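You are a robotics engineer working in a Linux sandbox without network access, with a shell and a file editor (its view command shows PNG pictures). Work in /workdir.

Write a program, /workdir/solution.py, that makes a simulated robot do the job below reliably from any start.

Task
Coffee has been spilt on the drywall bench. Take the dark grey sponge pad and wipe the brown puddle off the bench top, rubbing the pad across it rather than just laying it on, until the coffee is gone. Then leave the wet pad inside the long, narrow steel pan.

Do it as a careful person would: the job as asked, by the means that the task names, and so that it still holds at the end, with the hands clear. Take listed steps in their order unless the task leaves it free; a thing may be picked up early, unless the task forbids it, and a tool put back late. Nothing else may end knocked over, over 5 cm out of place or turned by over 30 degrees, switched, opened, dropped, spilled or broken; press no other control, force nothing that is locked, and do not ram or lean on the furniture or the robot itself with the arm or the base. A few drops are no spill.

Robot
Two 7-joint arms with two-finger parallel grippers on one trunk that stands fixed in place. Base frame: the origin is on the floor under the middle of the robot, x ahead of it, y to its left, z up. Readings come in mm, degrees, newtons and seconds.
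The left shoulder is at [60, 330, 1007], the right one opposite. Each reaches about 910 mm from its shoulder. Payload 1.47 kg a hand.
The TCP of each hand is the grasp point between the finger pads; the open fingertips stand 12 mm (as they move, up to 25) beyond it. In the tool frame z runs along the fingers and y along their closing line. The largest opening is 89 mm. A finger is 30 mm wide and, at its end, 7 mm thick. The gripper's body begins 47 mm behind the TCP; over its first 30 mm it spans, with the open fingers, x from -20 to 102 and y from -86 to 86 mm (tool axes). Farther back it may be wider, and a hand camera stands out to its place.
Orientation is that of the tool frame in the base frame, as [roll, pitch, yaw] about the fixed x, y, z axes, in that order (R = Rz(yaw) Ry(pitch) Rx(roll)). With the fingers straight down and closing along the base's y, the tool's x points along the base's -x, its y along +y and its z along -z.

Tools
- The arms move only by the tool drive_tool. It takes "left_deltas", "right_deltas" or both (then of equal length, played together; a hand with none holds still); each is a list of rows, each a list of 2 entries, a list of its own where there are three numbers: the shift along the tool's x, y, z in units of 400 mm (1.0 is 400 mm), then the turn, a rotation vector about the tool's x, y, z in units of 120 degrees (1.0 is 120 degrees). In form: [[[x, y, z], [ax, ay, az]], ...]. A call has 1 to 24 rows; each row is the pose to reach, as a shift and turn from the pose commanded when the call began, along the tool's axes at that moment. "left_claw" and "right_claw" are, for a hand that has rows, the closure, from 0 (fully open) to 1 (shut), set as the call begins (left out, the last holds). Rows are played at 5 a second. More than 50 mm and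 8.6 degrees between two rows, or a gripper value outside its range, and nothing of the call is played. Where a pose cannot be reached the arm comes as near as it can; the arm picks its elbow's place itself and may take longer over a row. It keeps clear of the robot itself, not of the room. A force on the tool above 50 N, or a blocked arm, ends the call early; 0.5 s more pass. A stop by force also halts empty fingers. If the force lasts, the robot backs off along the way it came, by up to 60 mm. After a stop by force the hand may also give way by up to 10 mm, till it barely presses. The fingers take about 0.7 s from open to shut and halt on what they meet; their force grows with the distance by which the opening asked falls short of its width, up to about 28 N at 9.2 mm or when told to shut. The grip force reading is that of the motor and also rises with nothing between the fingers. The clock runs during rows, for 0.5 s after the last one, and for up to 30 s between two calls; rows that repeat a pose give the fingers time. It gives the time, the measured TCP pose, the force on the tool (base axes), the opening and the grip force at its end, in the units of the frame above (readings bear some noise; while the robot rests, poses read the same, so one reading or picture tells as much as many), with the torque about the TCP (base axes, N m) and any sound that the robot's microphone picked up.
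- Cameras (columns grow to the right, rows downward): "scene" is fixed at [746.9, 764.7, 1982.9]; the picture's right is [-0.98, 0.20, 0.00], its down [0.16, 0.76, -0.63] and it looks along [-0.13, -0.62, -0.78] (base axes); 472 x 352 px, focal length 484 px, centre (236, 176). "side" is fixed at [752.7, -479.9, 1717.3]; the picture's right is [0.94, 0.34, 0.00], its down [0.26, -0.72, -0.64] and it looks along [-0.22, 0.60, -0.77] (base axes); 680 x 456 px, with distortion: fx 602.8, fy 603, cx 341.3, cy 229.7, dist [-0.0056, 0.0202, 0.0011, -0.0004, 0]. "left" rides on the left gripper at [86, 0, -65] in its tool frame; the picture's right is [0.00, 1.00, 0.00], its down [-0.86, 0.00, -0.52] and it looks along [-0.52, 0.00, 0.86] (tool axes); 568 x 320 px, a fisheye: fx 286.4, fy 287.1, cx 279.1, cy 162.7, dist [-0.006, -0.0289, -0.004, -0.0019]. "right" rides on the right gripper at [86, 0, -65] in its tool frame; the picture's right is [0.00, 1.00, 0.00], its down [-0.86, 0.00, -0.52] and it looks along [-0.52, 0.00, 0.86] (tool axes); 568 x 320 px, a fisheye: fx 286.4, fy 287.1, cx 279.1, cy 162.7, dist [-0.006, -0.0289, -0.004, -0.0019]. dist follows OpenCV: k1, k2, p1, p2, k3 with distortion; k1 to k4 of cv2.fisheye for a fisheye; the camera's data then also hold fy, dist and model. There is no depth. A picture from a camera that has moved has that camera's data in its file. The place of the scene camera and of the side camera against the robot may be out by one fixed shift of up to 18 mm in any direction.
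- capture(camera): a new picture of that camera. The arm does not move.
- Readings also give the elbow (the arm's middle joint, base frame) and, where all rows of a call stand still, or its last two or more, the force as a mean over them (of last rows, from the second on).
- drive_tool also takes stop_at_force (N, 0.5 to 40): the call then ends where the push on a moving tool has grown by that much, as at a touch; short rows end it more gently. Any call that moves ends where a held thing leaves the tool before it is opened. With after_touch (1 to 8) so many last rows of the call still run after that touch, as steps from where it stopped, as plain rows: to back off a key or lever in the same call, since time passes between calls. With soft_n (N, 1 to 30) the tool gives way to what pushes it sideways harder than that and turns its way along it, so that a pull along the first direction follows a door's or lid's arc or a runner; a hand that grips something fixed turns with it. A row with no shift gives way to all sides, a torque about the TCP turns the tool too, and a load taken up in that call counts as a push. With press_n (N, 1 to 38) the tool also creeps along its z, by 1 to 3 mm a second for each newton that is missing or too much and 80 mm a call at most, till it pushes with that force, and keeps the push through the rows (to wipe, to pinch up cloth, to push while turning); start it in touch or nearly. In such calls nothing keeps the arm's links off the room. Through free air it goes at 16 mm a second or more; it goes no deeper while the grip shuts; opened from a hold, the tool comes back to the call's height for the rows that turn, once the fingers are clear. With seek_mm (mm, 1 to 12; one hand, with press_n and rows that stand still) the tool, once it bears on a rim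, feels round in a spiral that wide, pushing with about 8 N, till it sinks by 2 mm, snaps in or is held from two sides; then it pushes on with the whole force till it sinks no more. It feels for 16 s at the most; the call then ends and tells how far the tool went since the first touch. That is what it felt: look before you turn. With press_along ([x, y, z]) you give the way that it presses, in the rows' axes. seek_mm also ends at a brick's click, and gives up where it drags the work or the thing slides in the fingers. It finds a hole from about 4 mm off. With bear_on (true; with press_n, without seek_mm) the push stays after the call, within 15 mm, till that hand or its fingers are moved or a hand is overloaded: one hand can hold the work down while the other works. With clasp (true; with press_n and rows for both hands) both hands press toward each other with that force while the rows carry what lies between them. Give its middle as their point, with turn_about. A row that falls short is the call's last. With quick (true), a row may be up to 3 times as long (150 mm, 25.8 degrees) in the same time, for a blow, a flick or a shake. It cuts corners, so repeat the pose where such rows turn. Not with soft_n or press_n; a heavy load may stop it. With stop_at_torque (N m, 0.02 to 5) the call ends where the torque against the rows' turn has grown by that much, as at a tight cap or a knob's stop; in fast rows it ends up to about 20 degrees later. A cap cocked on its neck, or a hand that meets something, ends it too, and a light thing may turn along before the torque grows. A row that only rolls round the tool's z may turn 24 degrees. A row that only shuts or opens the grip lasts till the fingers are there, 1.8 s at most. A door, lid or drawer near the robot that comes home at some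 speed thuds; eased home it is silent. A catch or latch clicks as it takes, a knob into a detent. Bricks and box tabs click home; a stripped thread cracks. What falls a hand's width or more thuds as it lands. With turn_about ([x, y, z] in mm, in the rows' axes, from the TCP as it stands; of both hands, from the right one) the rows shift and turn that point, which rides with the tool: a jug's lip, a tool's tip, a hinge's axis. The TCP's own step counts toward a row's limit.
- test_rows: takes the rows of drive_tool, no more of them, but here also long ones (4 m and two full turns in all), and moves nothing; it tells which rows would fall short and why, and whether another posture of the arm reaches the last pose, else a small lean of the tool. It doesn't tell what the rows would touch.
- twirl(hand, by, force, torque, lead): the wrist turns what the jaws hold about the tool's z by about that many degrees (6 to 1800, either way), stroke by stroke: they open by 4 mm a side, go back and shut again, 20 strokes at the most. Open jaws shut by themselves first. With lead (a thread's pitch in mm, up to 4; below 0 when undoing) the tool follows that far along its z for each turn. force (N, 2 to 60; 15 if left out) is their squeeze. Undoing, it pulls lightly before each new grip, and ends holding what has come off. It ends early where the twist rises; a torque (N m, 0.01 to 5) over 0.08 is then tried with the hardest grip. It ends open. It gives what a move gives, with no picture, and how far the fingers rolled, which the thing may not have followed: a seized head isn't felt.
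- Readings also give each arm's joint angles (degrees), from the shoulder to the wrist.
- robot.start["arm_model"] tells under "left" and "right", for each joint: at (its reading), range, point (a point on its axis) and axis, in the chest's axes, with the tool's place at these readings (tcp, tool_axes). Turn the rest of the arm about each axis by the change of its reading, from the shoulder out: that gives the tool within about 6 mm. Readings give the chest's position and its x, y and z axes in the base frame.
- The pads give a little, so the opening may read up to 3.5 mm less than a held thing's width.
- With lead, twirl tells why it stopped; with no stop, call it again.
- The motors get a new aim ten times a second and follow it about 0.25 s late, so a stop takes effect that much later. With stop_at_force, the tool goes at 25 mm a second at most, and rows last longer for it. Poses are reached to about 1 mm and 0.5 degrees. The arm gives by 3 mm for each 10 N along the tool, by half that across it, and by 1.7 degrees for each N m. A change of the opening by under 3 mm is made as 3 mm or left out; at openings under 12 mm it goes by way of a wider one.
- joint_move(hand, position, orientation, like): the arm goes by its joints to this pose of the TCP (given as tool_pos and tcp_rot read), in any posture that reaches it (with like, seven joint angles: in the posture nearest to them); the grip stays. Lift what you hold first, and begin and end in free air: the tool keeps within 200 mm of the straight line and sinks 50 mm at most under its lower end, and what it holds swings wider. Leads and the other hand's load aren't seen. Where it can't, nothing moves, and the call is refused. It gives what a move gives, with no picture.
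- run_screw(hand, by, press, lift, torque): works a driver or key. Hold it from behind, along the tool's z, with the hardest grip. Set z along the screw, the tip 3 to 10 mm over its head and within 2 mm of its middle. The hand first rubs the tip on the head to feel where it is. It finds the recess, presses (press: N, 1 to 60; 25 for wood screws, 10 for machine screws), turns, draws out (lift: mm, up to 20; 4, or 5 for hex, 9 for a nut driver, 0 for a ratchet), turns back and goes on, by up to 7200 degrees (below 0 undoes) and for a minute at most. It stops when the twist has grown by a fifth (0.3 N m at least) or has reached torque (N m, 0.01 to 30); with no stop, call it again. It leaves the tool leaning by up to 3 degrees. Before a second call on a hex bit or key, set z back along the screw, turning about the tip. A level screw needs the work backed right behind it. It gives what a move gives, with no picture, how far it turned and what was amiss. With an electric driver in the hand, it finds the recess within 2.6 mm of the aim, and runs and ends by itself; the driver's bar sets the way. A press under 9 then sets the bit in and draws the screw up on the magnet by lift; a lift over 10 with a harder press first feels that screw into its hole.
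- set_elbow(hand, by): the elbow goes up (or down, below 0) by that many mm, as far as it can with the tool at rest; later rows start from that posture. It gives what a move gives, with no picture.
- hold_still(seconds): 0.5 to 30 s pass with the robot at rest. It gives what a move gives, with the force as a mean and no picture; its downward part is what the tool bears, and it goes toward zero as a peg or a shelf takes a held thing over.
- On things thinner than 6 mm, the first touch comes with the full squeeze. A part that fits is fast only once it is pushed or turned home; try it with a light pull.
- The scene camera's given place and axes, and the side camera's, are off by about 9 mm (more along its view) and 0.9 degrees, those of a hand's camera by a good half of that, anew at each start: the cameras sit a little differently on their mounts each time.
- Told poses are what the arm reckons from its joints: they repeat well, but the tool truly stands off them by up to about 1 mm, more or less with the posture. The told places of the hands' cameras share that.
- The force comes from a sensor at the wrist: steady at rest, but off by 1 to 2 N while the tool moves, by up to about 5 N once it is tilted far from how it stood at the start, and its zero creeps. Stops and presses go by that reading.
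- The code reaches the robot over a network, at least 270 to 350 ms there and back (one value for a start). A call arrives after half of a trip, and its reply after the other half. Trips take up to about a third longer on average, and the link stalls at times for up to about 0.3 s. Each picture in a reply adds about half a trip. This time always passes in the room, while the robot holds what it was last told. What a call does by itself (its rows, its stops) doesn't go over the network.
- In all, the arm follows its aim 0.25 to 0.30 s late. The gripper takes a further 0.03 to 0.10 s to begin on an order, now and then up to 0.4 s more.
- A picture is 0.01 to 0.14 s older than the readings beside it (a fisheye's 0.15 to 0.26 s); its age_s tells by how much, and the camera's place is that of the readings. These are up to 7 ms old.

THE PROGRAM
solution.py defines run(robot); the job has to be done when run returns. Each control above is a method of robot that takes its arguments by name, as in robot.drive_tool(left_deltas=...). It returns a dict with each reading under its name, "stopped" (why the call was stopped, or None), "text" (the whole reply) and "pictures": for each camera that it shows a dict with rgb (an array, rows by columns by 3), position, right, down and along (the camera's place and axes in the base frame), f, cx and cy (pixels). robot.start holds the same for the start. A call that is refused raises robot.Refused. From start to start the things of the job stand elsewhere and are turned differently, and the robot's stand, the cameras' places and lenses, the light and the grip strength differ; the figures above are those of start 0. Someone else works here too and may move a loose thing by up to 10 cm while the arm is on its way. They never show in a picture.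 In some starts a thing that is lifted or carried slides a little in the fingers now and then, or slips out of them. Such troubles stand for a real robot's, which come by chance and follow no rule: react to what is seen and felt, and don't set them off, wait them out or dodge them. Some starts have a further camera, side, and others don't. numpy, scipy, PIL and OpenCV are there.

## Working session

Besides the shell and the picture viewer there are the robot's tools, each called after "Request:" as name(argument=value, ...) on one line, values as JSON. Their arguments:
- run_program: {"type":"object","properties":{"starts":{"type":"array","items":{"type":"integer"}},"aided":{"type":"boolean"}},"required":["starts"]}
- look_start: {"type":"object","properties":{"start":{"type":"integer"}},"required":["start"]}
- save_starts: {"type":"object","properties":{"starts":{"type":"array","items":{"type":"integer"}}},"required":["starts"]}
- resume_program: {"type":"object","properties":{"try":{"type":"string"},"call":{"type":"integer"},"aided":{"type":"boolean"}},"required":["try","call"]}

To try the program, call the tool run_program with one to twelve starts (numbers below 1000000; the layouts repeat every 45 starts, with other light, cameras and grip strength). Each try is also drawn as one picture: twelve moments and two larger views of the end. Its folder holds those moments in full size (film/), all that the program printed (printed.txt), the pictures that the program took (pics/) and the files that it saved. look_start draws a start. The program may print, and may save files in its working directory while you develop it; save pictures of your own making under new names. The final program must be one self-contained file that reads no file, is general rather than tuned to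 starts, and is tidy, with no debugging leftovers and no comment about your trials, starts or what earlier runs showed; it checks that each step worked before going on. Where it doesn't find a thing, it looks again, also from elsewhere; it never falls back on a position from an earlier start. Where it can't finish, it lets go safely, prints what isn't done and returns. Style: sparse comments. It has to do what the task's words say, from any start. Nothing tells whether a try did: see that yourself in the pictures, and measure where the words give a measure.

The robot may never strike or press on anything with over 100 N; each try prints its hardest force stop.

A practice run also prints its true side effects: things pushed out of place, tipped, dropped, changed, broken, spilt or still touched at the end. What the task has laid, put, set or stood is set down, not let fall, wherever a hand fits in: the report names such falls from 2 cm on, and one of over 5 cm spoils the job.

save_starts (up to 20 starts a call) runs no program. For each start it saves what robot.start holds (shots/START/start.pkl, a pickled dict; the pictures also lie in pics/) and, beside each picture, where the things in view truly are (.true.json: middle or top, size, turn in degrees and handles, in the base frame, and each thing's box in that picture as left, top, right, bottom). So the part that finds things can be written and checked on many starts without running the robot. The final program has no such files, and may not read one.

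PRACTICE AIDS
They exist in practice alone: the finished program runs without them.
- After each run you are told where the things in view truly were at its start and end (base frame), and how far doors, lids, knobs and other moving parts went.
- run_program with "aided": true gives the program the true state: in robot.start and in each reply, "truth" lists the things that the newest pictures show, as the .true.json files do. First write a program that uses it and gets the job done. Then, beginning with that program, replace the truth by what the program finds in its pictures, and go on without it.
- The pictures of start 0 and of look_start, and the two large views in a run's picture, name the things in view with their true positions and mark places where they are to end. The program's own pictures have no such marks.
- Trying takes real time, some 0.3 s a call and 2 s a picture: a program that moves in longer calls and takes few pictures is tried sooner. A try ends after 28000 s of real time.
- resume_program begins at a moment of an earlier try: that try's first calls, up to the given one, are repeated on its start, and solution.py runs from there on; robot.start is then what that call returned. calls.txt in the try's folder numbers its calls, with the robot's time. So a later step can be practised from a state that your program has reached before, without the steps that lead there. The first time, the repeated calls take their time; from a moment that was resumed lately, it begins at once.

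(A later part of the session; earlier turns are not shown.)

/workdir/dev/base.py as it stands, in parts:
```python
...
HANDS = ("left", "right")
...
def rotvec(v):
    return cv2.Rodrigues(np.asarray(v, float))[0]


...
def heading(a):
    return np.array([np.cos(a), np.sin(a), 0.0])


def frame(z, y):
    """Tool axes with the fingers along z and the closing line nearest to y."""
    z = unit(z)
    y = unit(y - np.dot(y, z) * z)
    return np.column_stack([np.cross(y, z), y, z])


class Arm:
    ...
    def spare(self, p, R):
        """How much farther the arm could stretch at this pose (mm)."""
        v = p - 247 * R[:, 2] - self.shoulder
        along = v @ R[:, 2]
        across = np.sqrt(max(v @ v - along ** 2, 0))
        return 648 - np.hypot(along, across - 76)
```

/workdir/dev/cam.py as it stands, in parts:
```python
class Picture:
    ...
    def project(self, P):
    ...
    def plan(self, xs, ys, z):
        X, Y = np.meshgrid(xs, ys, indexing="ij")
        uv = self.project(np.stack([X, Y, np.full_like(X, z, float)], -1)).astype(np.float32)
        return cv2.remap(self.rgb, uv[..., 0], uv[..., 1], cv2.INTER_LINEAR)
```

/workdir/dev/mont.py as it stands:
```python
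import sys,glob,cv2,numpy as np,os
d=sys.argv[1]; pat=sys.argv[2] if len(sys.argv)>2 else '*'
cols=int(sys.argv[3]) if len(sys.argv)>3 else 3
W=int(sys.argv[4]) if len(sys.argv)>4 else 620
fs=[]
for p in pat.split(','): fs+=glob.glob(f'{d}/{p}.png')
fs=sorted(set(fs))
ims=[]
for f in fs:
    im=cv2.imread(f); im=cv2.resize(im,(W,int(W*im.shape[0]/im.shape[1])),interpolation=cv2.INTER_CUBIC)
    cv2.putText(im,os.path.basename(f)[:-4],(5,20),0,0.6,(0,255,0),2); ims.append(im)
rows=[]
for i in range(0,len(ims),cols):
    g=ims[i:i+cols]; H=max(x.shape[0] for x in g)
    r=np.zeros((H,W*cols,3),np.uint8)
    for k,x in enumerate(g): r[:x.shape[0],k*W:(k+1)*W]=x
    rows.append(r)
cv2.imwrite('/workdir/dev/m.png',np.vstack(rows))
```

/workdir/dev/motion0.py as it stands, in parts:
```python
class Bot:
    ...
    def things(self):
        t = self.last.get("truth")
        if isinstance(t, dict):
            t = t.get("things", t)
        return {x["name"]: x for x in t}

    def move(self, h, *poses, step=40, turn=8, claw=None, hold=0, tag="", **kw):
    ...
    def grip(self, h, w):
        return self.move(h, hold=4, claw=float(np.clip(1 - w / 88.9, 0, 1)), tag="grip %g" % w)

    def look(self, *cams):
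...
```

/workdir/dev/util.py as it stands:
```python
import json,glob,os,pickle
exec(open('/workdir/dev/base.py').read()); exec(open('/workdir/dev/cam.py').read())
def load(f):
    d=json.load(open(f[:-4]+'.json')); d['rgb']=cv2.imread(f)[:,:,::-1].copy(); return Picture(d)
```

Request:
run_program(starts=[1], aided=true)

```text
start 1: the program ran to its end; ended at 64 s after 40 calls; force stops 0; side effects: sanding sponge was laid on the spill, not wiped over it; picture: runs/008_start1/film.png
truly, at the start (base frame, mm): sanding sponge middle [766.0, -150.0, 913.0]; mud pan middle [754.0, 181.0, 939.0], turned -71.0 degrees; rubber float middle [546.0, 250.0, 937.0], turned 5.0 degrees
truly, at the end (base frame, mm): sanding sponge middle [676.0, -326.0, 913.0]; mud pan middle [754.0, 181.0, 939.0], turned -71.0 degrees; dust mask middle [672.0, -450.0, 932.0], turned -90.0 degrees; clean air filter middle [946.0, -470.0, 912.0], turned -87.0 degrees; rubber float middle [546.0, 250.0, 937.0], turned 5.0 degrees
926.0}
    {'name': 'mud pan', 'centre': [754.0, 181.0, 939.0], 'size': [310.0, 105.0, 78.0], 'yaw': -71.0, 'tilt': 0, 'foot_top_z': [900.0, 978.0]}
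 t 50.1 right [676.5, -326.7, 975.1] [-179.9, 0.2, 178.0] cmd [ 676. -327.  975.] F [0.3, 0.4, 0.3] w 59.7 g 0.1 stop False
pressed t 52.4 right [677.4, -326.9, 941.6] [-179.9, 0.6, 178.0] cmd [ 676. -327.  935.] F [-0.4, -0.6, 8.0] w 60.5 g 2.3 stop False
    {'name': 'sanding sponge', 'centre': [677.0, -327.0, 912.0], 'corners': [[690.0, -270.0, 913.0], [629.0, -293.0, 912.0], [663.0, -384.0, 914.0], [724.0, -361.0, 914.0]], 'top_z': 926.0}
    {'name': 'mud pan', 'centre': [754.0, 181.0, 939.0], 'size': [310.0, 105.0, 78.0], 'yaw': -71.0, 'tilt': 0, 'foot_top_z': [900.0, 978.0]}
grip 20 t 55.7 right [678.1, -327.7, 944.8] [-179.9, 0.7, 177.9] cmd [ 676. -327.  935.] F [-1.0, -0.4, 12.8] w 21.9 g 6.7 stop False
    {'name': 'sanding sponge', 'centre': [677.0, -327.0, 914.0], 'corners': [[692.0, -279.0, 921.0], [632.0, -291.0, 908.0], [664.0, -375.0, 922.0], [723.0, -361.0, 906.0]], 'top_z': 935.0}
    {'name': 'mud pan', 'centre': [754.0, 181.0, 939.0], 'size': [310.0, 105.0, 78.0], 'yaw': -71.0, 'tilt': 0, 'foot_top_z': [900.0, 978.0]}
lifted t 57.7 right [674.3, -326.5, 969.7] [179.8, -0.7, 178.2] cmd [ 676. -327.  980.] F [-0.2, -0.2, -0.1] w 19.7 g 0.2 stop True
   TEXT ['stopped in row 4 (right hand): the held thing left the tool; the commanded pose is now the measured one']
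    {'name': 'sanding sponge', 'centre': [676.0, -326.0, 913.0], 'corners': [[686.0, -269.0, 915.0], [627.0, -295.0, 912.0], [666.0, -383.0, 915.0], [724.0, -357.0, 915.0]], 'top_z': 926.0}
    {'name': 'mud pan', 'centre': [754.0, 181.0, 939.0], 'size': [310.0, 105.0, 78.0], 'yaw': -71.0, 'tilt': 0, 'foot_top_z': [900.0, 978.0]}
 t 59.5 right [676.4, -327.0, 950.6] [-180.0, -0.1, 178.2] cmd [ 676. -327.  950.] F [-0.6, 0.5, 3.2] w 19.7 g 0.0 stop False
grip 50 t 61.6 right [676.3, -327.1, 949.6] [-180.0, -0.1, 178.2] cmd [ 676. -327.  950.] F [0.0, 0.3, 0.7] w 50.5 g 0.1 stop False
 t 63.7 right [676.1, -326.9, 989.9] [-180.0, -0.1, 178.2] cmd [ 676. -327.  990.] F [-0.1, 0.0, 0.4] w 50.5 g 0.1 stop False
    {'name': 'sanding sponge', 'centre': [676.0, -326.0, 913.0], 'corners': [[686.0, -269.0, 915.0], [628.0, -295.0, 912.0], [666.0, -383.0, 915.0], [725.0, -357.0, 915.0]], 'top_z': 926.0}
    {'name': 'mud pan', 'centre': [754.0, 181.0, 939.0], 'size': [310.0, 105.0, 78.0], 'yaw': -71.0, 'tilt': 0, 'foot_top_z': [900.0, 978.0]}
```

```bash
cd /workdir; grep -v "mud pan" runs/008_start1/printed.txt | cut -c1-200 | sed -n 7,34p; python3 dev/mont.py runs/008_start1/pics '0[12345]*right,00[1-9]*right' 5 380
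```

```text
    {'name': 'sanding sponge', 'centre': [691.0, -328.0, 913.0], 'corners': [[662.0, -279.0, 912.0], [657.0, -375.0, 915.0], [721.0, -378.0, 915.0], [726.0, -282.0, 915.0]], 'top_z': 926.0}
 t 19.0 right [691.0, -328.1, 974.2] [-180.0, 0.1, 88.1] cmd [ 691. -328.  975.] F [0.0, 0.3, 0.1] w 35.6 g 0.0 stop False
pressed t 21.3 right [692.4, -328.0, 943.9] [179.5, 0.0, 88.1] cmd [ 691. -328.  937.] F [-0.7, -0.5, 9.8] w 35.9 g 1.3 stop False
    {'name': 'sanding sponge', 'centre': [692.0, -328.0, 912.0], 'corners': [[662.0, -279.0, 912.0], [657.0, -375.0, 915.0], [721.0, -378.0, 915.0], [726.0, -282.0, 914.0]], 'top_z': 926.0}
grip 8 t 24.3 right [692.8, -328.4, 944.6] [179.5, 0.1, 88.1] cmd [ 691. -328.  937.] F [0.4, -0.1, 10.2] w 8.4 g 6.0 stop False
    {'name': 'sanding sponge', 'centre': [692.0, -329.0, 913.0], 'corners': [[660.0, -281.0, 906.0], [656.0, -374.0, 907.0], [722.0, -377.0, 904.0], [727.0, -284.0, 907.0]], 'top_z': 928.0}
lifted t 26.3 right [691.1, -328.3, 979.4] [-179.8, 0.2, 88.1] cmd [ 691. -328.  980.] F [0.1, 0.3, -0.3] w 8.1 g 0.0 stop True
   TEXT ['stopped in row 4 (right hand): the held thing left the tool; the commanded pose is now the measured one']
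    {'name': 'sanding sponge', 'centre': [687.0, -330.0, 913.0], 'corners': [[711.0, -277.0, 915.0], [647.0, -287.0, 912.0], [663.0, -383.0, 915.0], [727.0, -372.0, 915.0]], 'top_z': 926.0}
 t 28.1 right [690.6, -327.8, 950.7] [-179.9, 0.1, 88.1] cmd [ 691. -328.  950.] F [0.9, 0.4, 2.1] w 8.1 g 0.0 stop False
grip 50 t 30.2 right [690.8, -327.7, 949.7] [-179.9, 0.1, 88.1] cmd [ 691. -328.  950.] F [0.3, -0.1, 0.7] w 50.0 g 0.0 stop False
 t 31.5 right [690.9, -327.8, 989.6] [-180.0, 0.2, 88.1] cmd [ 691. -328.  990.] F [0.2, 0.5, -0.2] w 50.0 g 0.0 stop False
    {'name': 'sanding sponge', 'centre': [676.0, -328.0, 913.0], 'corners': [[691.0, -272.0, 915.0], [630.0, -293.0, 912.0], [662.0, -384.0, 915.0], [723.0, -362.0, 915.0]], 'top_z': 926.0}
 t 35.8 right [675.7, -328.0, 975.1] [-179.9, 0.2, 178.1] cmd [ 676. -328.  975.] F [0.3, 0.1, -0.1] w 44.8 g 0.1 stop False
pressed t 38.0 right [676.7, -328.0, 943.9] [180.0, 0.7, 178.1] cmd [ 676. -328.  937.] F [-0.9, 0.2, 9.1] w 45.6 g 0.9 stop False
    {'name': 'sanding sponge', 'centre': [677.0, -328.0, 912.0], 'corners': [[691.0, -271.0, 914.0], [630.0, -293.0, 912.0], [662.0, -384.0, 915.0], [723.0, -362.0, 914.0]], 'top_z': 926.0}
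grip 10 t 40.6 right [677.4, -327.5, 944.7] [179.8, 0.8, 178.0] cmd [ 676. -328.  937.] F [-0.7, 0.1, 9.8] w 10.5 g 4.3 stop False
    {'name': 'sanding sponge', 'centre': [677.0, -327.0, 915.0], 'corners': [[690.0, -274.0, 915.0], [631.0, -292.0, 908.0], [664.0, -381.0, 916.0], [723.0, -363.0, 907.0]], 'top_z': 935.0}
lifted t 42.7 right [675.4, -327.9, 980.0] [179.8, 0.3, 178.0] cmd [ 676. -328.  980.] F [-0.3, 0.0, -0.1] w 8.9 g 0.1 stop True
   TEXT ['stopped in row 4 (right hand): the held thing left the tool; the commanded pose is now the measured one']
    {'name': 'sanding sponge', 'centre': [676.0, -328.0, 913.0], 'corners': [[689.0, -271.0, 915.0], [629.0, -294.0, 912.0], [663.0, -384.0, 915.0], [723.0, -362.0, 915.0]], 'top_z': 926.0}
 t 44.7 right [676.4, -328.0, 950.7] [179.8, 0.3, 178.0] cmd [ 676. -328.  950.] F [0.0, -0.1, 1.9] w 8.9 g 0.1 stop False
grip 50 t 46.8 right [676.3, -328.0, 950.1] [-179.9, 0.2, 178.0] cmd [ 676. -328.  950.] F [0.2, -0.3, -0.1] w 49.7 g 0.0 stop False
 t 48.1 right [676.3, -327.8, 989.9] [180.0, 0.2, 178.0] cmd [ 676. -328.  990.] F [-0.1, -0.1, 0.0] w 49.7 g 0.0 stop False
    {'name': 'sanding sponge', 'centre': [676.0, -327.0, 913.0], 'corners': [[689.0, -271.0, 915.0], [629.0, -293.0, 912.0], [663.0, -384.0, 915.0], [723.0, -361.0, 915.0]], 'top_z': 926.0}
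 t 50.1 right [676.5, -326.7, 975.1] [-179.9, 0.2, 178.0] cmd [ 676. -327.  975.] F [0.3, 0.4, 0.3] w 59.7 g 0.1 stop False
pressed t 52.4 right [677.4, -326.9, 941.6] [-179.9, 0.6, 178.0] cmd [ 676. -327.  935.] F [-0.4, -0.6, 8.0] w 60.5 g 2.3 stop False
    {'name': 'sanding sponge', 'centre': [677.0, -327.0, 912.0], 'corners': [[690.0, -270.0, 913.0], [629.0, -293.0, 912.0], [663.0, -384.0, 914.0], [724.0, -361.0, 914.0]], 'top_z': 926.0}
```

View /workdir/dev/m.png

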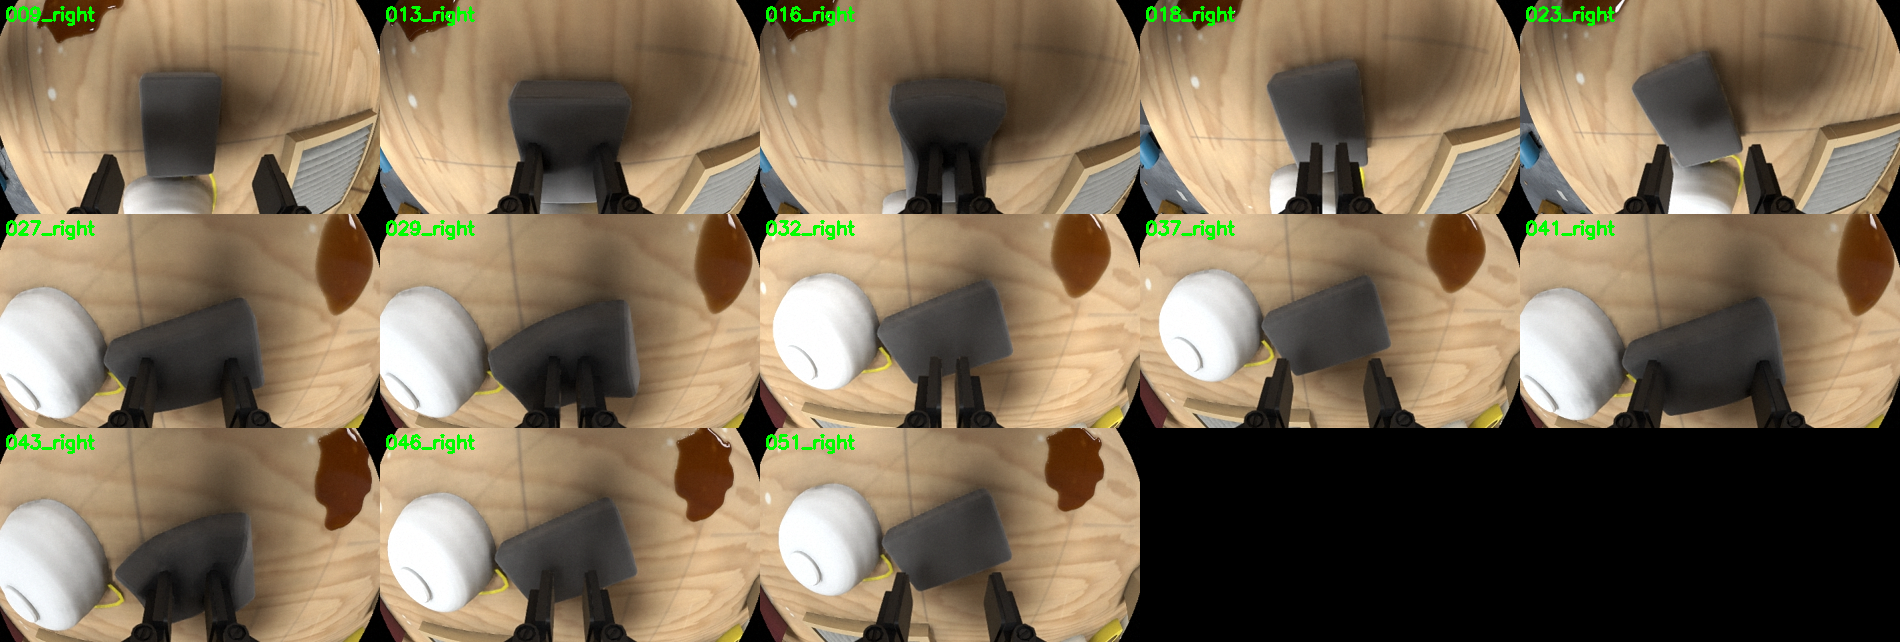

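```bash
cd /workdir; cat > dev/e6.py <<'E'

def run(robot):
    b = Bot(robot)
    h = "right"
    pan = b.things()["mud pan"]
    c = np.array(b.things()["sanding sponge"]["centre"])
    R = rotvec([0, -np.radians(28), 0]) @ frame([0, 0, -1], heading(np.radians(-92)))
    print(R, b.arm[h].spare(c + [0, 0, 35], R))
    tip = c + [5, 0, 13 + 7]
    p = tip - 23 * R[:, 2]
    b.move(h, ([520, -200, 1120], frame([0, 0, -1], heading(0))), ([680, -170, 1040], R), (p + [-20, 0, 40], R), claw=0.5)
    b.look("right")
    b.move(h, (p, R), step=10, hold=2)
    b.move(h, (p - [0, 0, 8], R), step=10, hold=2)
    b.look("right")
    b.move(h, (p - [70, 30, 8], R), step=10, hold=2)
    b.look("right")
    b.move(h, (p - [80, 30, -40], R), step=20)
    b.look("right")
    c = np.array(b.things()["sanding sponge"]["centre"])
    R = rotvec([0, -np.radians(6), 0]) @ frame([0, 0, -1], heading(np.radians(-2)))
    S = frame([0, 0, -1], heading(np.radians(-2)))
    p = c + [-3, 0, 14] - 15 * R[:, 0]
    b.move(h, (p + [-10, 0, 50], R), claw=0)
    b.move(h, (p, R), step=20)
    b.grip(h, 50)
    off, rel = R.T @ (c - p), R.T @ S
    b.move(h, (p + [-50, 0, 60], R))
    b.look("right")
    mid = np.array([560., -20, 1080])
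    S = frame([0, 1, -1], np.array([0, 1., 1]))
    R = S @ rel.T
    b.move(h, (mid - R @ off, R))
    b.look("right")
    T = frame(-S[:, 1], -S[:, 2])
    print(S, T)
    tp = mid + 32 * S[:, 0] + (34 - 25 + 24) * S[:, 1]
    b.move("left", (tp - 70 * T[:, 2], T), claw=1 - 50 / 88.9)
    b.look("left", "right", "scene", "side")
    for d in (40, 32, 24, 16):
        p0, R0 = b.cmd["left"]
        q = tp + (d - 32) * S[:, 0]
        r = robot.test_rows(left_deltas=[[(R0.T @ (x - p0) / 400).tolist(), [0, 0, 0]] for x in (q - 70 * T[:, 2], q - 40 * T[:, 2], q - 20 * T[:, 2], q)])
        print(d, r["text"][:400])
    b.move("left", (tp, T), step=15)
    b.look("left", "right", "scene", "side")
E
cat dev/base.py dev/cam.py dev/motion0.py dev/e6.py > solution.py
```

```text
(no output)
```

Request:
run_program(starts=[14], aided=true)

```text
start 14: the program ran to its end; ended at 45 s after 31 calls; force stops 0; side effects: sanding sponge was laid on the spill, not wiped over it; picture: runs/009_start14/film.png
truly, at the start (base frame, mm): sanding sponge middle [816.0, -100.0, 913.0]; mud pan middle [850.0, 209.0, 939.0], turned -85.0 degrees; rubber float middle [596.0, 300.0, 937.0], turned 5.0 degrees
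truly, at the end (base frame, mm): sanding sponge middle [795.0, -95.0, 913.0]; mud pan middle [850.0, 209.0, 939.0], turned -85.0 degrees; rubber float middle [596.0, 300.0, 937.0], turned 5.0 degrees; dust mask middle [585.0, -400.0, 932.0], turned -90.0 degrees
ow 1 (row 1: the arm is stretched; short by 17.0 mm and 7.0 degrees)']
grip 50 t 25.1 right [768.6, -115.7, 977.7] [171.2, -7.0, 67.8] cmd [ 768.6 -115.6  977.8] F [0.0, 0.0, -0.4] w 49.7 g 0.1 stop False
 t 26.6 right [748.1, -112.0, 983.6] [172.6, -2.6, 81.2] cmd [ 741.5 -110.   986.9] F [0.1, 0.6, -0.1] w 49.7 g 0.0 stop False
   TEXT ['right hand out of reach, approached as far as the arm can: row 3 (row 3: the arm is stretched; short by 8.0 mm and 7.0 degrees)']
    {'name': 'sanding sponge', 'centre': [795.0, -95.0, 913.0], 'corners': [[808.0, -39.0, 915.0], [748.0, -62.0, 912.0], [783.0, -152.0, 915.0], [843.0, -129.0, 915.0]], 'top_z': 926.0}
    {'name': 'mud pan', 'centre': [850.0, 209.0, 939.0], 'size': [310.0, 105.0, 78.0], 'yaw': -85.0, 'tilt': 0, 'foot_top_z': [900.0, 978.0]}
 t 30.9 right [589.1, -19.4, 1083.4] [126.9, 1.5, 173.4] cmd [ 575.1  -32.  1087.7] F [-0.4, 0.2, -0.3] w 49.7 g 0.1 stop False
    {'name': 'sanding sponge', 'centre': [795.0, -95.0, 913.0], 'corners': [[808.0, -39.0, 915.0], [748.0, -62.0, 912.0], [783.0, -152.0, 915.0], [843.0, -129.0, 915.0]], 'top_z': 926.0}
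    {'name': 'mud pan', 'centre': [850.0, 209.0, 939.0], 'size': [310.0, 105.0, 78.0], 'yaw': -85.0, 'tilt': 0, 'foot_top_z': [900.0, 978.0]}
[[-1.          0.          0.        ]
 [ 0.          0.70710678  0.70710678]
 [ 0.          0.70710678 -0.70710678]] [[ 1.          0.         -0.        ]
 [ 0.         -0.70710678 -0.70710678]
 [-0.          0.70710678 -0.70710678]]
 t 36.9 left [527.7, 52.1, 1152.4] [135.0, 0.3, 0.0] cmd [ 528.    52.8 1152.8] F [-0.5, 0.8, -1.5] w 50.0 g 0.0 stop False
    {'name': 'sanding sponge', 'centre': [795.0, -95.0, 913.0], 'corners': [[808.0, -39.0, 915.0], [748.0, -62.0, 912.0], [783.0, -152.0, 915.0], [843.0, -129.0, 915.0]], 'top_z': 926.0}
    {'name': 'mud pan', 'centre': [850.0, 209.0, 939.0], 'size': [310.0, 105.0, 78.0], 'yaw': -85.0, 'tilt': 0, 'foot_top_z': [900.0, 978.0]}
40 every row is in reach
32 every row is in reach
24 every row is in reach
16 every row is in reach
 t 42.2 left [527.5, 3.5, 1103.8] [135.0, 0.2, -0.1] cmd [ 528.     3.3 1103.3] F [-0.2, 0.8, -1.2] w 50.0 g 0.1 stop False
    {'name': 'sanding sponge', 'centre': [795.0, -95.0, 913.0], 'corners': [[808.0, -39.0, 915.0], [748.0, -62.0, 912.0], [783.0, -152.0, 915.0], [843.0, -129.0, 915.0]], 'top_z': 926.0}
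    {'name': 'mud pan', 'centre': [850.0, 209.0, 939.0], 'size': [310.0, 105.0, 78.0], 'yaw': -85.0, 'tilt': 0, 'foot_top_z': [900.0, 978.0]}
```

```bash
cd /workdir; grep -v "mud pan" runs/009_start14/printed.txt | cut -c1-200 | sed -n 1,22p; python3 dev/mont.py runs/009_start14/pics '0[12345]*,00[1-9]*' 4 470
```

```text
[[ 0.88240973 -0.03081443  0.46947156]
 [-0.0348995  -0.99939083  0.        ]
 [ 0.46918557 -0.01638432 -0.88294759]] 23.120559189555024
 t 5.7 right [679.7, -170.6, 1039.7] [-179.0, -28.0, -2.2] cmd [ 680. -170. 1040.] F [-0.3, -0.1, -0.1] w 44.4 g 0.2 stop False
 t 8.2 right [789.8, -100.4, 994.1] [-178.9, -28.0, -2.3] cmd [ 790.2 -100.   993.3] F [-0.1, -0.2, -0.4] w 44.4 g 0.1 stop False
    {'name': 'sanding sponge', 'centre': [816.0, -100.0, 913.0], 'corners': [[786.0, -50.0, 912.0], [782.0, -147.0, 915.0], [846.0, -150.0, 915.0], [850.0, -53.0, 915.0]], 'top_z': 926.0}
 t 11.8 right [809.5, -100.2, 953.2] [-178.9, -28.0, -2.3] cmd [ 810.2 -100.   953.3] F [-0.1, 0.0, 0.1] w 44.4 g 0.1 stop False
 t 13.3 right [810.6, -99.9, 947.6] [-178.9, -28.2, -2.3] cmd [ 810.2 -100.   945.3] F [-0.5, 0.1, 3.4] w 44.4 g 0.7 stop False
    {'name': 'sanding sponge', 'centre': [817.0, -100.0, 913.0], 'corners': [[786.0, -51.0, 912.0], [783.0, -148.0, 915.0], [847.0, -150.0, 915.0], [851.0, -53.0, 915.0]], 'top_z': 926.0}
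 t 16.6 right [739.5, -128.7, 947.9] [-178.7, -28.4, -2.1] cmd [ 740.2 -130.   945.3] F [-1.4, 1.9, 3.9] w 44.4 g 0.1 stop False
    {'name': 'sanding sponge', 'centre': [773.0, -120.0, 931.0], 'corners': [[787.0, -70.0, 914.0], [765.0, -68.0, 906.0], [766.0, -174.0, 953.0], [787.0, -172.0, 954.0]], 'top_z': 968.0}
 t 18.6 right [729.4, -130.1, 992.5] [-178.9, -28.0, -2.2] cmd [ 730.2 -130.   993.3] F [0.0, 0.2, 0.0] w 44.4 g 0.0 stop False
    {'name': 'sanding sponge', 'centre': [795.0, -95.0, 913.0], 'corners': [[808.0, -39.0, 915.0], [748.0, -62.0, 912.0], [783.0, -152.0, 915.0], [843.0, -129.0, 915.0]], 'top_z': 926.0}
 t 22.1 right [768.4, -115.2, 980.5] [171.3, -7.5, 66.8] cmd [ 781.5 -110.   976.9] F [-0.2, -0.1, 0.1] w 88.9 g 0.0 stop False
   TEXT ['right hand out of reach, approached as far as the arm can: row 10 (row 10: the arm is stretched; short by 5.0 mm and 7.0 degrees)']
 t 23.3 right [768.6, -115.6, 977.8] [171.2, -7.0, 67.8] cmd [ 791.5 -110.   926.9] F [0.1, 0.1, -0.5] w 88.9 g 0.0 stop False
   TEXT ['right hand out of reach, approached as far as the arm can: row 1 (row 1: the arm is stretched; short by 17.0 mm and 7.0 degrees)']
grip 50 t 25.1 right [768.6, -115.7, 977.7] [171.2, -7.0, 67.8] cmd [ 768.6 -115.6  977.8] F [0.0, 0.0, -0.4] w 49.7 g 0.1 stop False
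 t 26.6 right [748.1, -112.0, 983.6] [172.6, -2.6, 81.2] cmd [ 741.5 -110.   986.9] F [0.1, 0.6, -0.1] w 49.7 g 0.0 stop False
   TEXT ['right hand out of reach, approached as far as the arm can: row 3 (row 3: the arm is stretched; short by 8.0 mm and 7.0 degrees)']
    {'name': 'sanding sponge', 'centre': [795.0, -95.0, 913.0], 'corners': [[808.0, -39.0, 915.0], [748.0, -62.0, 912.0], [783.0, -152.0, 915.0], [843.0, -129.0, 915.0]], 'top_z': 926.0}
 t 30.9 right [589.1, -19.4, 1083.4] [126.9, 1.5, 173.4] cmd [ 575.1  -32.  1087.7] F [-0.4, 0.2, -0.3] w 49.7 g 0.1 stop False
```

View /workdir/dev/m.png

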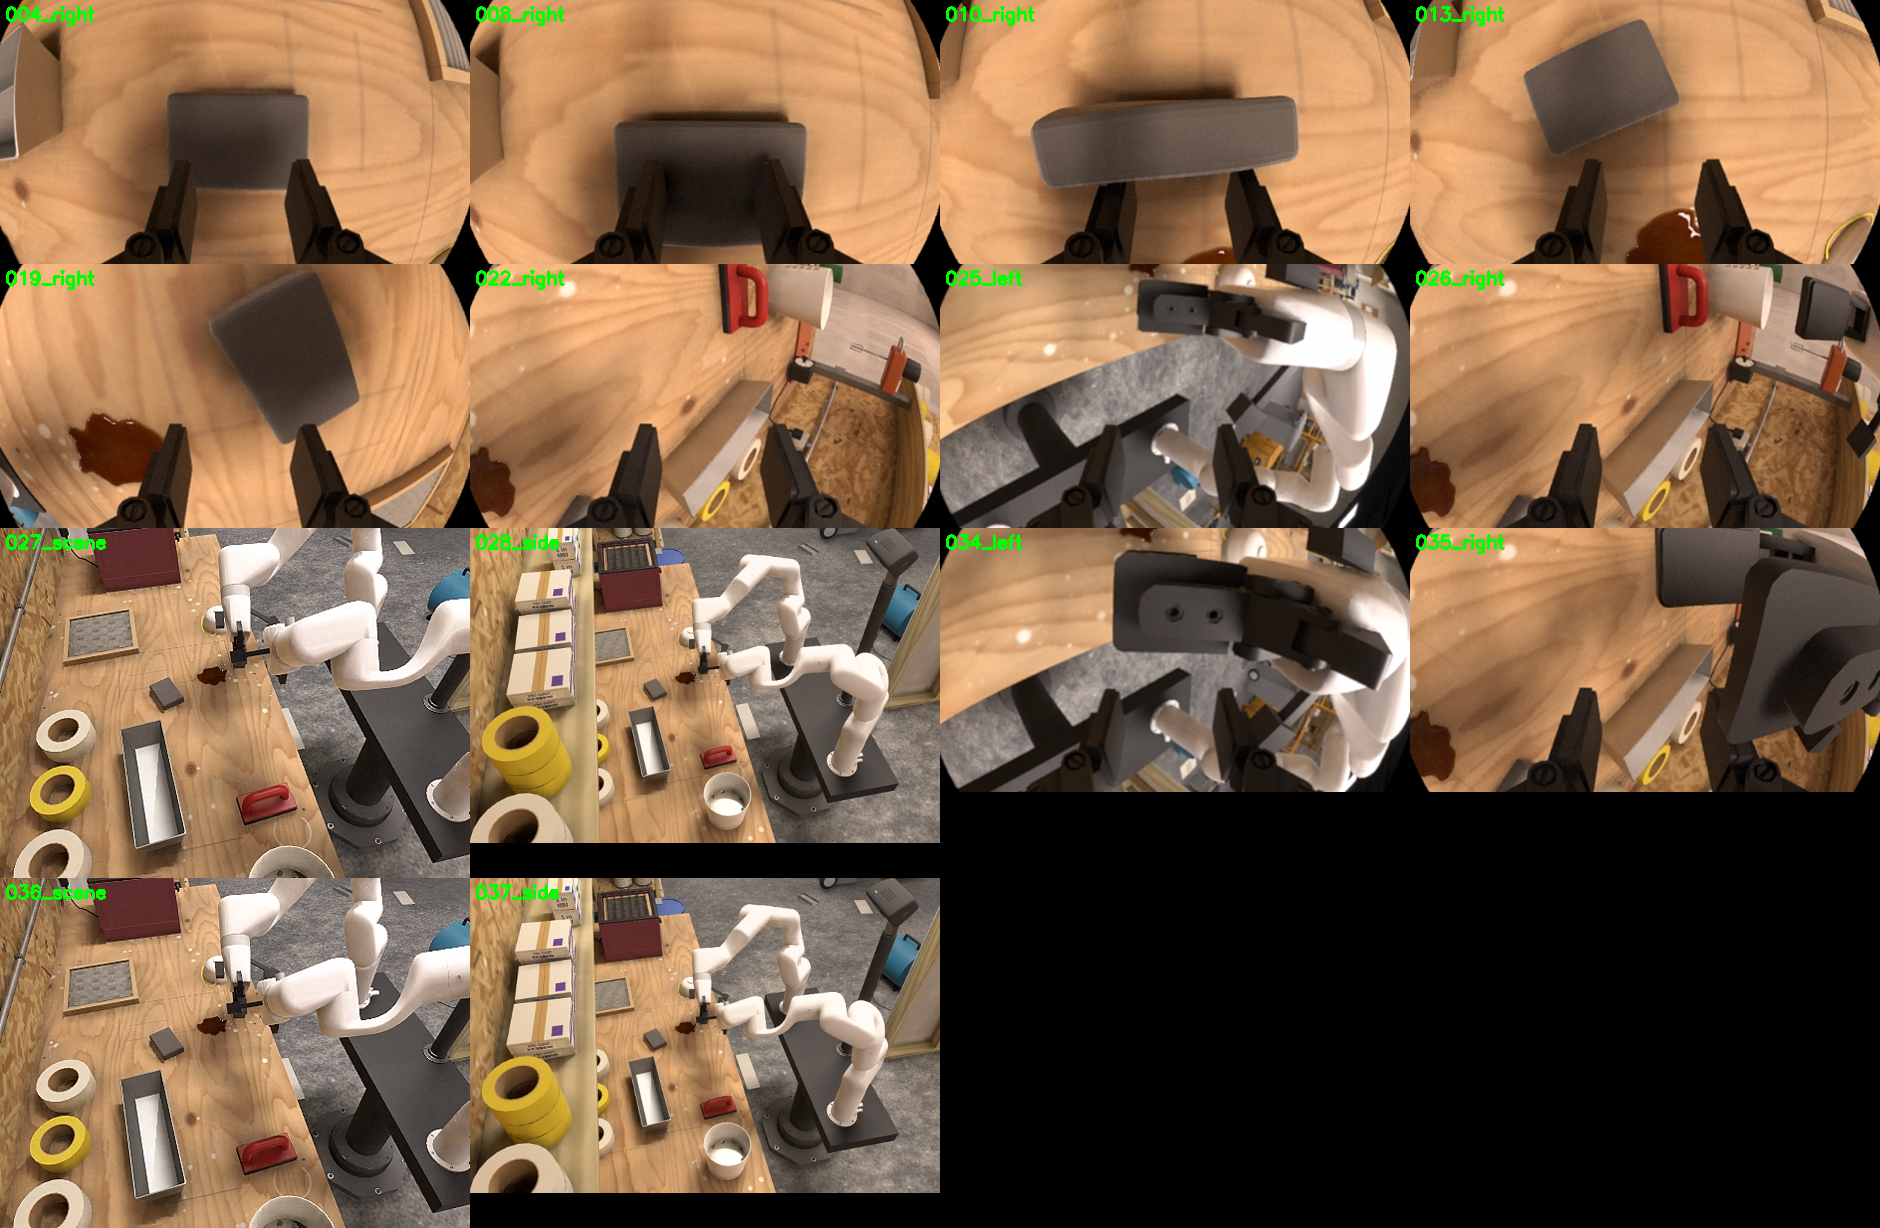

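```bash
cd /workdir; python3 - <<'E'
exec(open('/workdir/dev/util.py').read())
np.set_printoptions(precision=3,suppress=True,linewidth=160)
ims=[]
for i in range(30):
    s=pickle.load(open(f'/workdir/shots/{i}/start.pkl','rb'))
    for h in HANDS:
        p=Picture(s['pictures'][h]); R=Rot.from_euler('xyz',s[h+'_tcp_rot'],degrees=True).as_matrix(); t=np.array(s[h+'_tool_pos'])
        if i<6: print(i,h,R.T@(p.pos-t),p.R[2]@R,p.R[0]@R,p.f,p.c,p.k)
        if i in (2,4,17) and h=='right':
            im=cv2.resize(np.clip((p.rgb[200:,:,::-1]/255.)**.6*255,0,255).astype(np.uint8)[:,70:500],None,fx=4,fy=4,interpolation=cv2.INTER_CUBIC)
            for sg in (-1,1):
                for pts in ([[15,44.45,-28],[15,44.45,12],[-15,44.45,12],[-15,44.45,-28]],[[15,44.45,12],[15,51.45,12],[15,51.45,-28]]):
                    P=np.array(pts)*[1,sg,1]
                    P=np.concatenate([np.linspace(P[k],P[k+1],10) for k in range(len(P)-1)])
                    uv=(p.project(t+P@R.T)-[70,200]+.5)*4-.5
                    cv2.polylines(im,[uv.round().astype(np.int32)],False,(0,255,0),1)
            ims.append(im)
cv2.imwrite('/workdir/dev/m.png',np.vstack(ims))
E
```

```text
0 left [ 86.4   0.8 -64.8] [-0.517  0.002  0.856] [ 0.001  1.    -0.001] [286.4 287.1] [279.1 162.7] [-0.006 -0.029 -0.004 -0.002]
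0 right [ 86.     0.25 -64.4 ] [-0.516  0.001  0.857] [ 0.     1.    -0.002] [286.4 287.1] [279.1 162.7] [-0.006 -0.029 -0.004 -0.002]
1 left [ 85.6  -0.7 -65.2] [-0.517 -0.001  0.856] [-0.001  1.     0.   ] [286.4 287.1] [279.1 162.7] [-0.006 -0.029 -0.004 -0.002]
1 right [ 86.389  -0.637 -64.252] [-0.517 -0.     0.856] [-0.001  1.    -0.   ] [286.4 287.1] [279.1 162.7] [-0.006 -0.029 -0.004 -0.002]
2 left [ 87.287  -0.5   -64.852] [-0.517  0.001  0.856] [-0.     1.    -0.002] [286.4 287.1] [279.1 162.7] [-0.006 -0.029 -0.004 -0.002]
2 right [ 87.1    -0.048 -64.2  ] [-0.517  0.     0.856] [-0.001  1.    -0.001] [286.4 287.1] [279.1 162.7] [-0.006 -0.029 -0.004 -0.002]
3 left [ 86.7   0.9 -65.1] [-0.517  0.     0.856] [0. 1. 0.] [286.4 287.1] [279.1 162.7] [-0.006 -0.029 -0.004 -0.002]
3 right [ 86.2   0.4 -64.4] [-0.517  0.     0.856] [ 0.  1. -0.] [286.4 287.1] [279.1 162.7] [-0.006 -0.029 -0.004 -0.002]
4 left [ 86.4   0.6 -64.9] [-0.517  0.002  0.856] [ 0.001  1.    -0.002] [286.4 287.1] [279.1 162.7] [-0.006 -0.029 -0.004 -0.002]
4 right [ 86.    0.4 -64.1] [-0.518  0.002  0.856] [ 0.001  1.    -0.001] [286.4 287.1] [279.1 162.7] [-0.006 -0.029 -0.004 -0.002]
5 left [ 85.598  -1.049 -64.9  ] [-0.517 -0.001  0.856] [-0.     1.     0.001] [286.4 287.1] [279.1 162.7] [-0.006 -0.029 -0.004 -0.002]
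5 right [ 86.3  -0.4 -64.1] [-0.517 -0.002  0.856] [-0.     1.     0.002] [286.4 287.1] [279.1 162.7] [-0.006 -0.029 -0.004 -0.002]
```

View /workdir/dev/m.png

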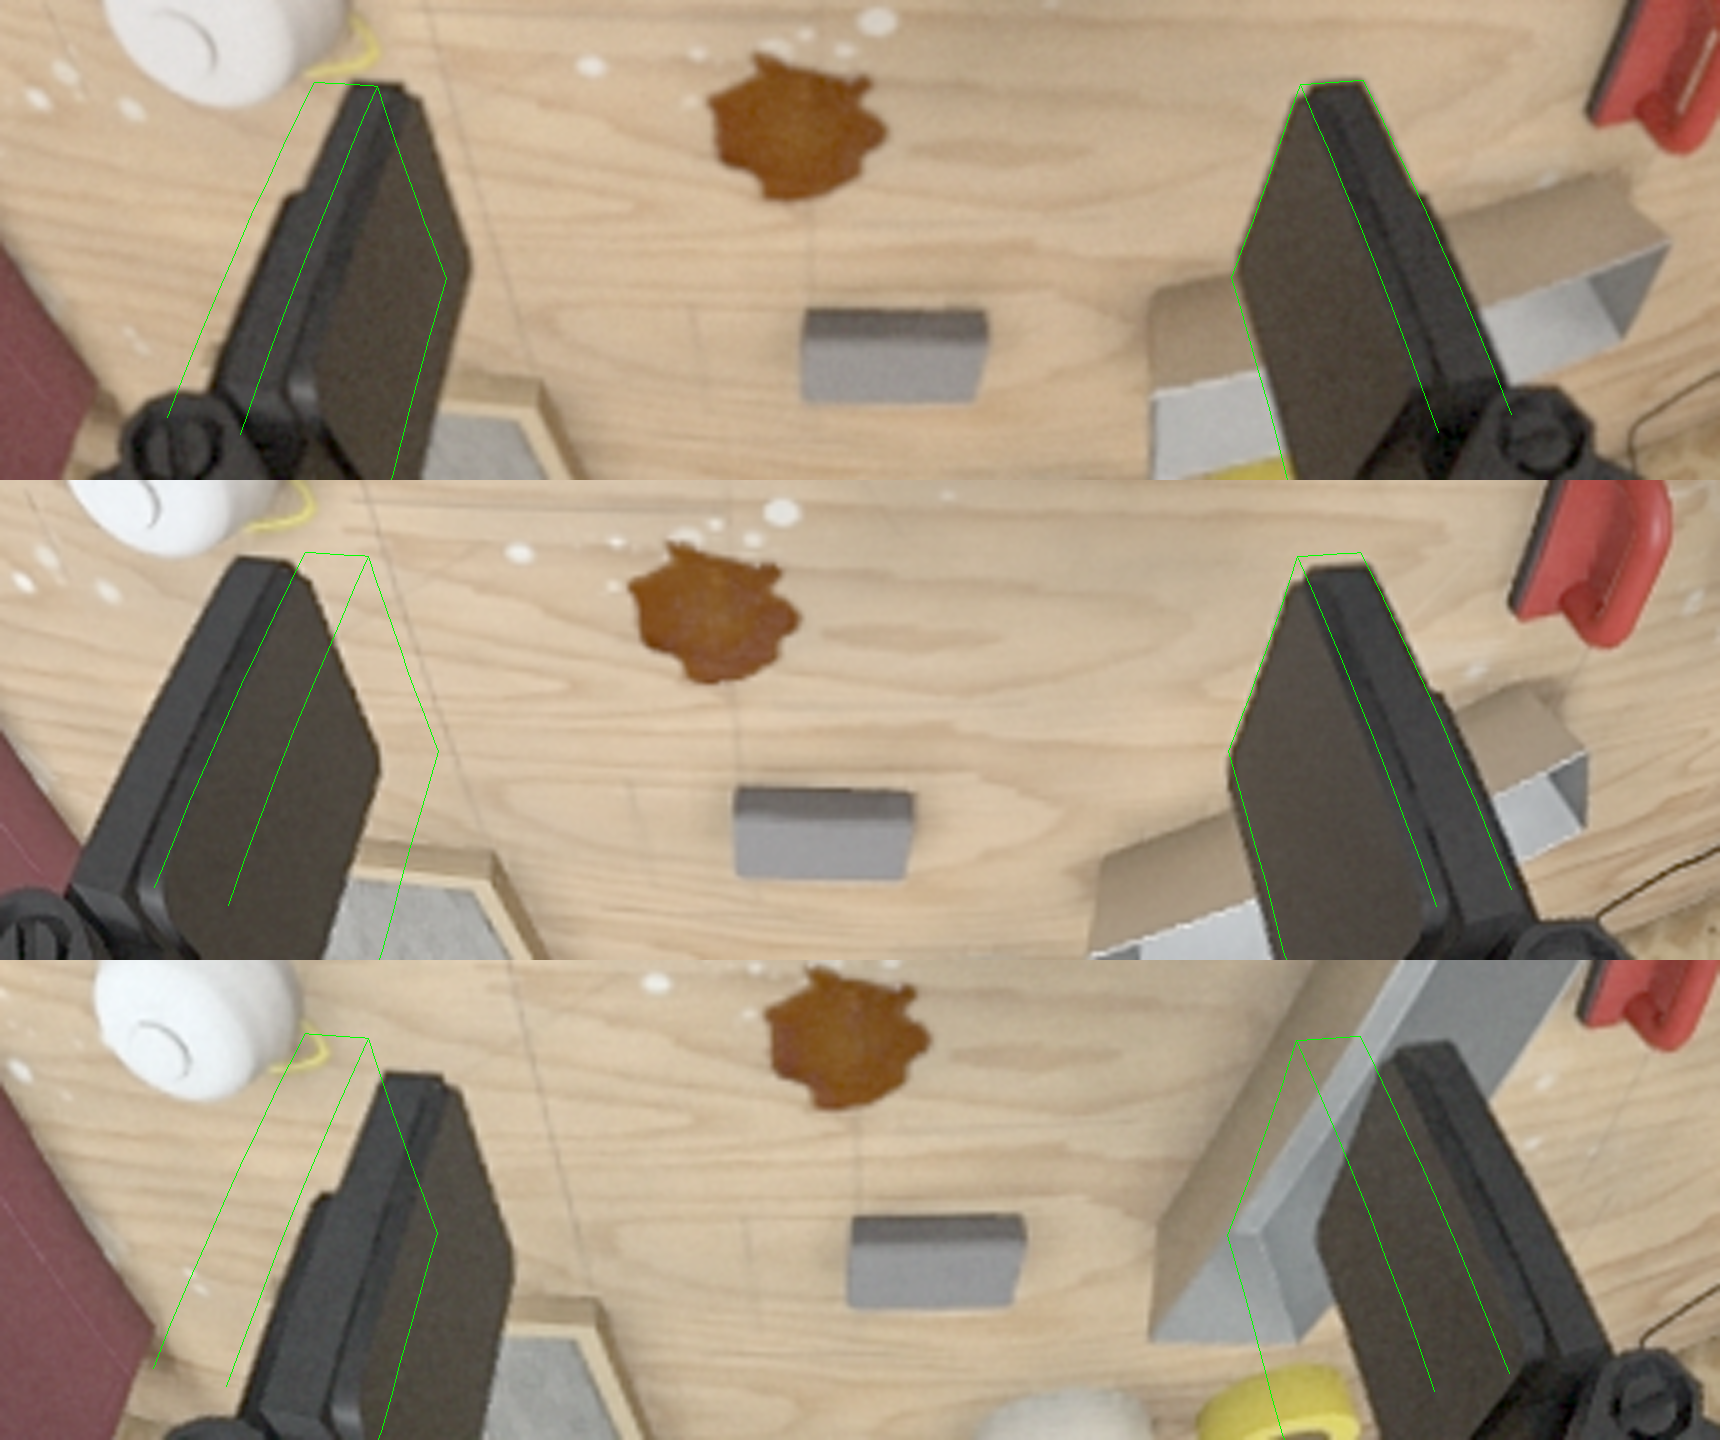

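```bash
cd /workdir; python3 - <<'E'
exec(open('/workdir/dev/util.py').read())
xs=np.arange(400,1100,3.);ys=np.arange(-600,600,3.)
ims=[]
for i in (0,3,8,12,16,18,22,25):
    s=pickle.load(open(f'/workdir/shots/{i}/start.pkl','rb'))
    row=[]
    for c in ('scene','side','left','right'):
        p=Picture(s['pictures'][c]); im=p.plan(xs,ys,940).astype(float)
        u=np.log((im[...,0]+4)/(im[...,2]+4)); ok=im.sum(-1)>60
        core=ok.copy(); core[:40]=0; core[185:]=0; core[:,:60]=0; core[:,340:]=0
        w=np.median(u[core&(u>0.25)])
        print(i,c,round(w,2),end='; ')
        g=np.clip((w-u)/0.55,-1,1.5)
        o=cv2.applyColorMap(((g+1)/2.5*255).astype(np.uint8),cv2.COLORMAP_TURBO); o[~ok]=0
        row.append(o)
    print()
    ims.append(np.hstack(row))
cv2.imwrite('/workdir/dev/m.png',np.vstack(ims))
E
```

```text
0 scene 0.49; 0 side 0.47; 0 left 0.45; 0 right 0.48; 
3 scene 0.47; 3 side 0.44; 3 left 0.44; 3 right 0.37; 
8 scene 0.42; 8 side 0.6; 8 left 0.53; 8 right 0.53; 
12 scene 0.6; 12 side 0.55; 12 left 0.52; 12 right 0.73; 
16 scene 0.46; 16 side 0.49; 16 left 0.48; 16 right 0.46; 
18 scene 0.63; 18 side 0.64; 18 left 0.55; 18 right 0.55; 
22 scene 0.4; 22 side 0.49; 22 left 0.44; 22 right 0.42; 
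25 scene 0.66; 25 side 0.65; 25 left 0.61; 25 right 0.57; 
```

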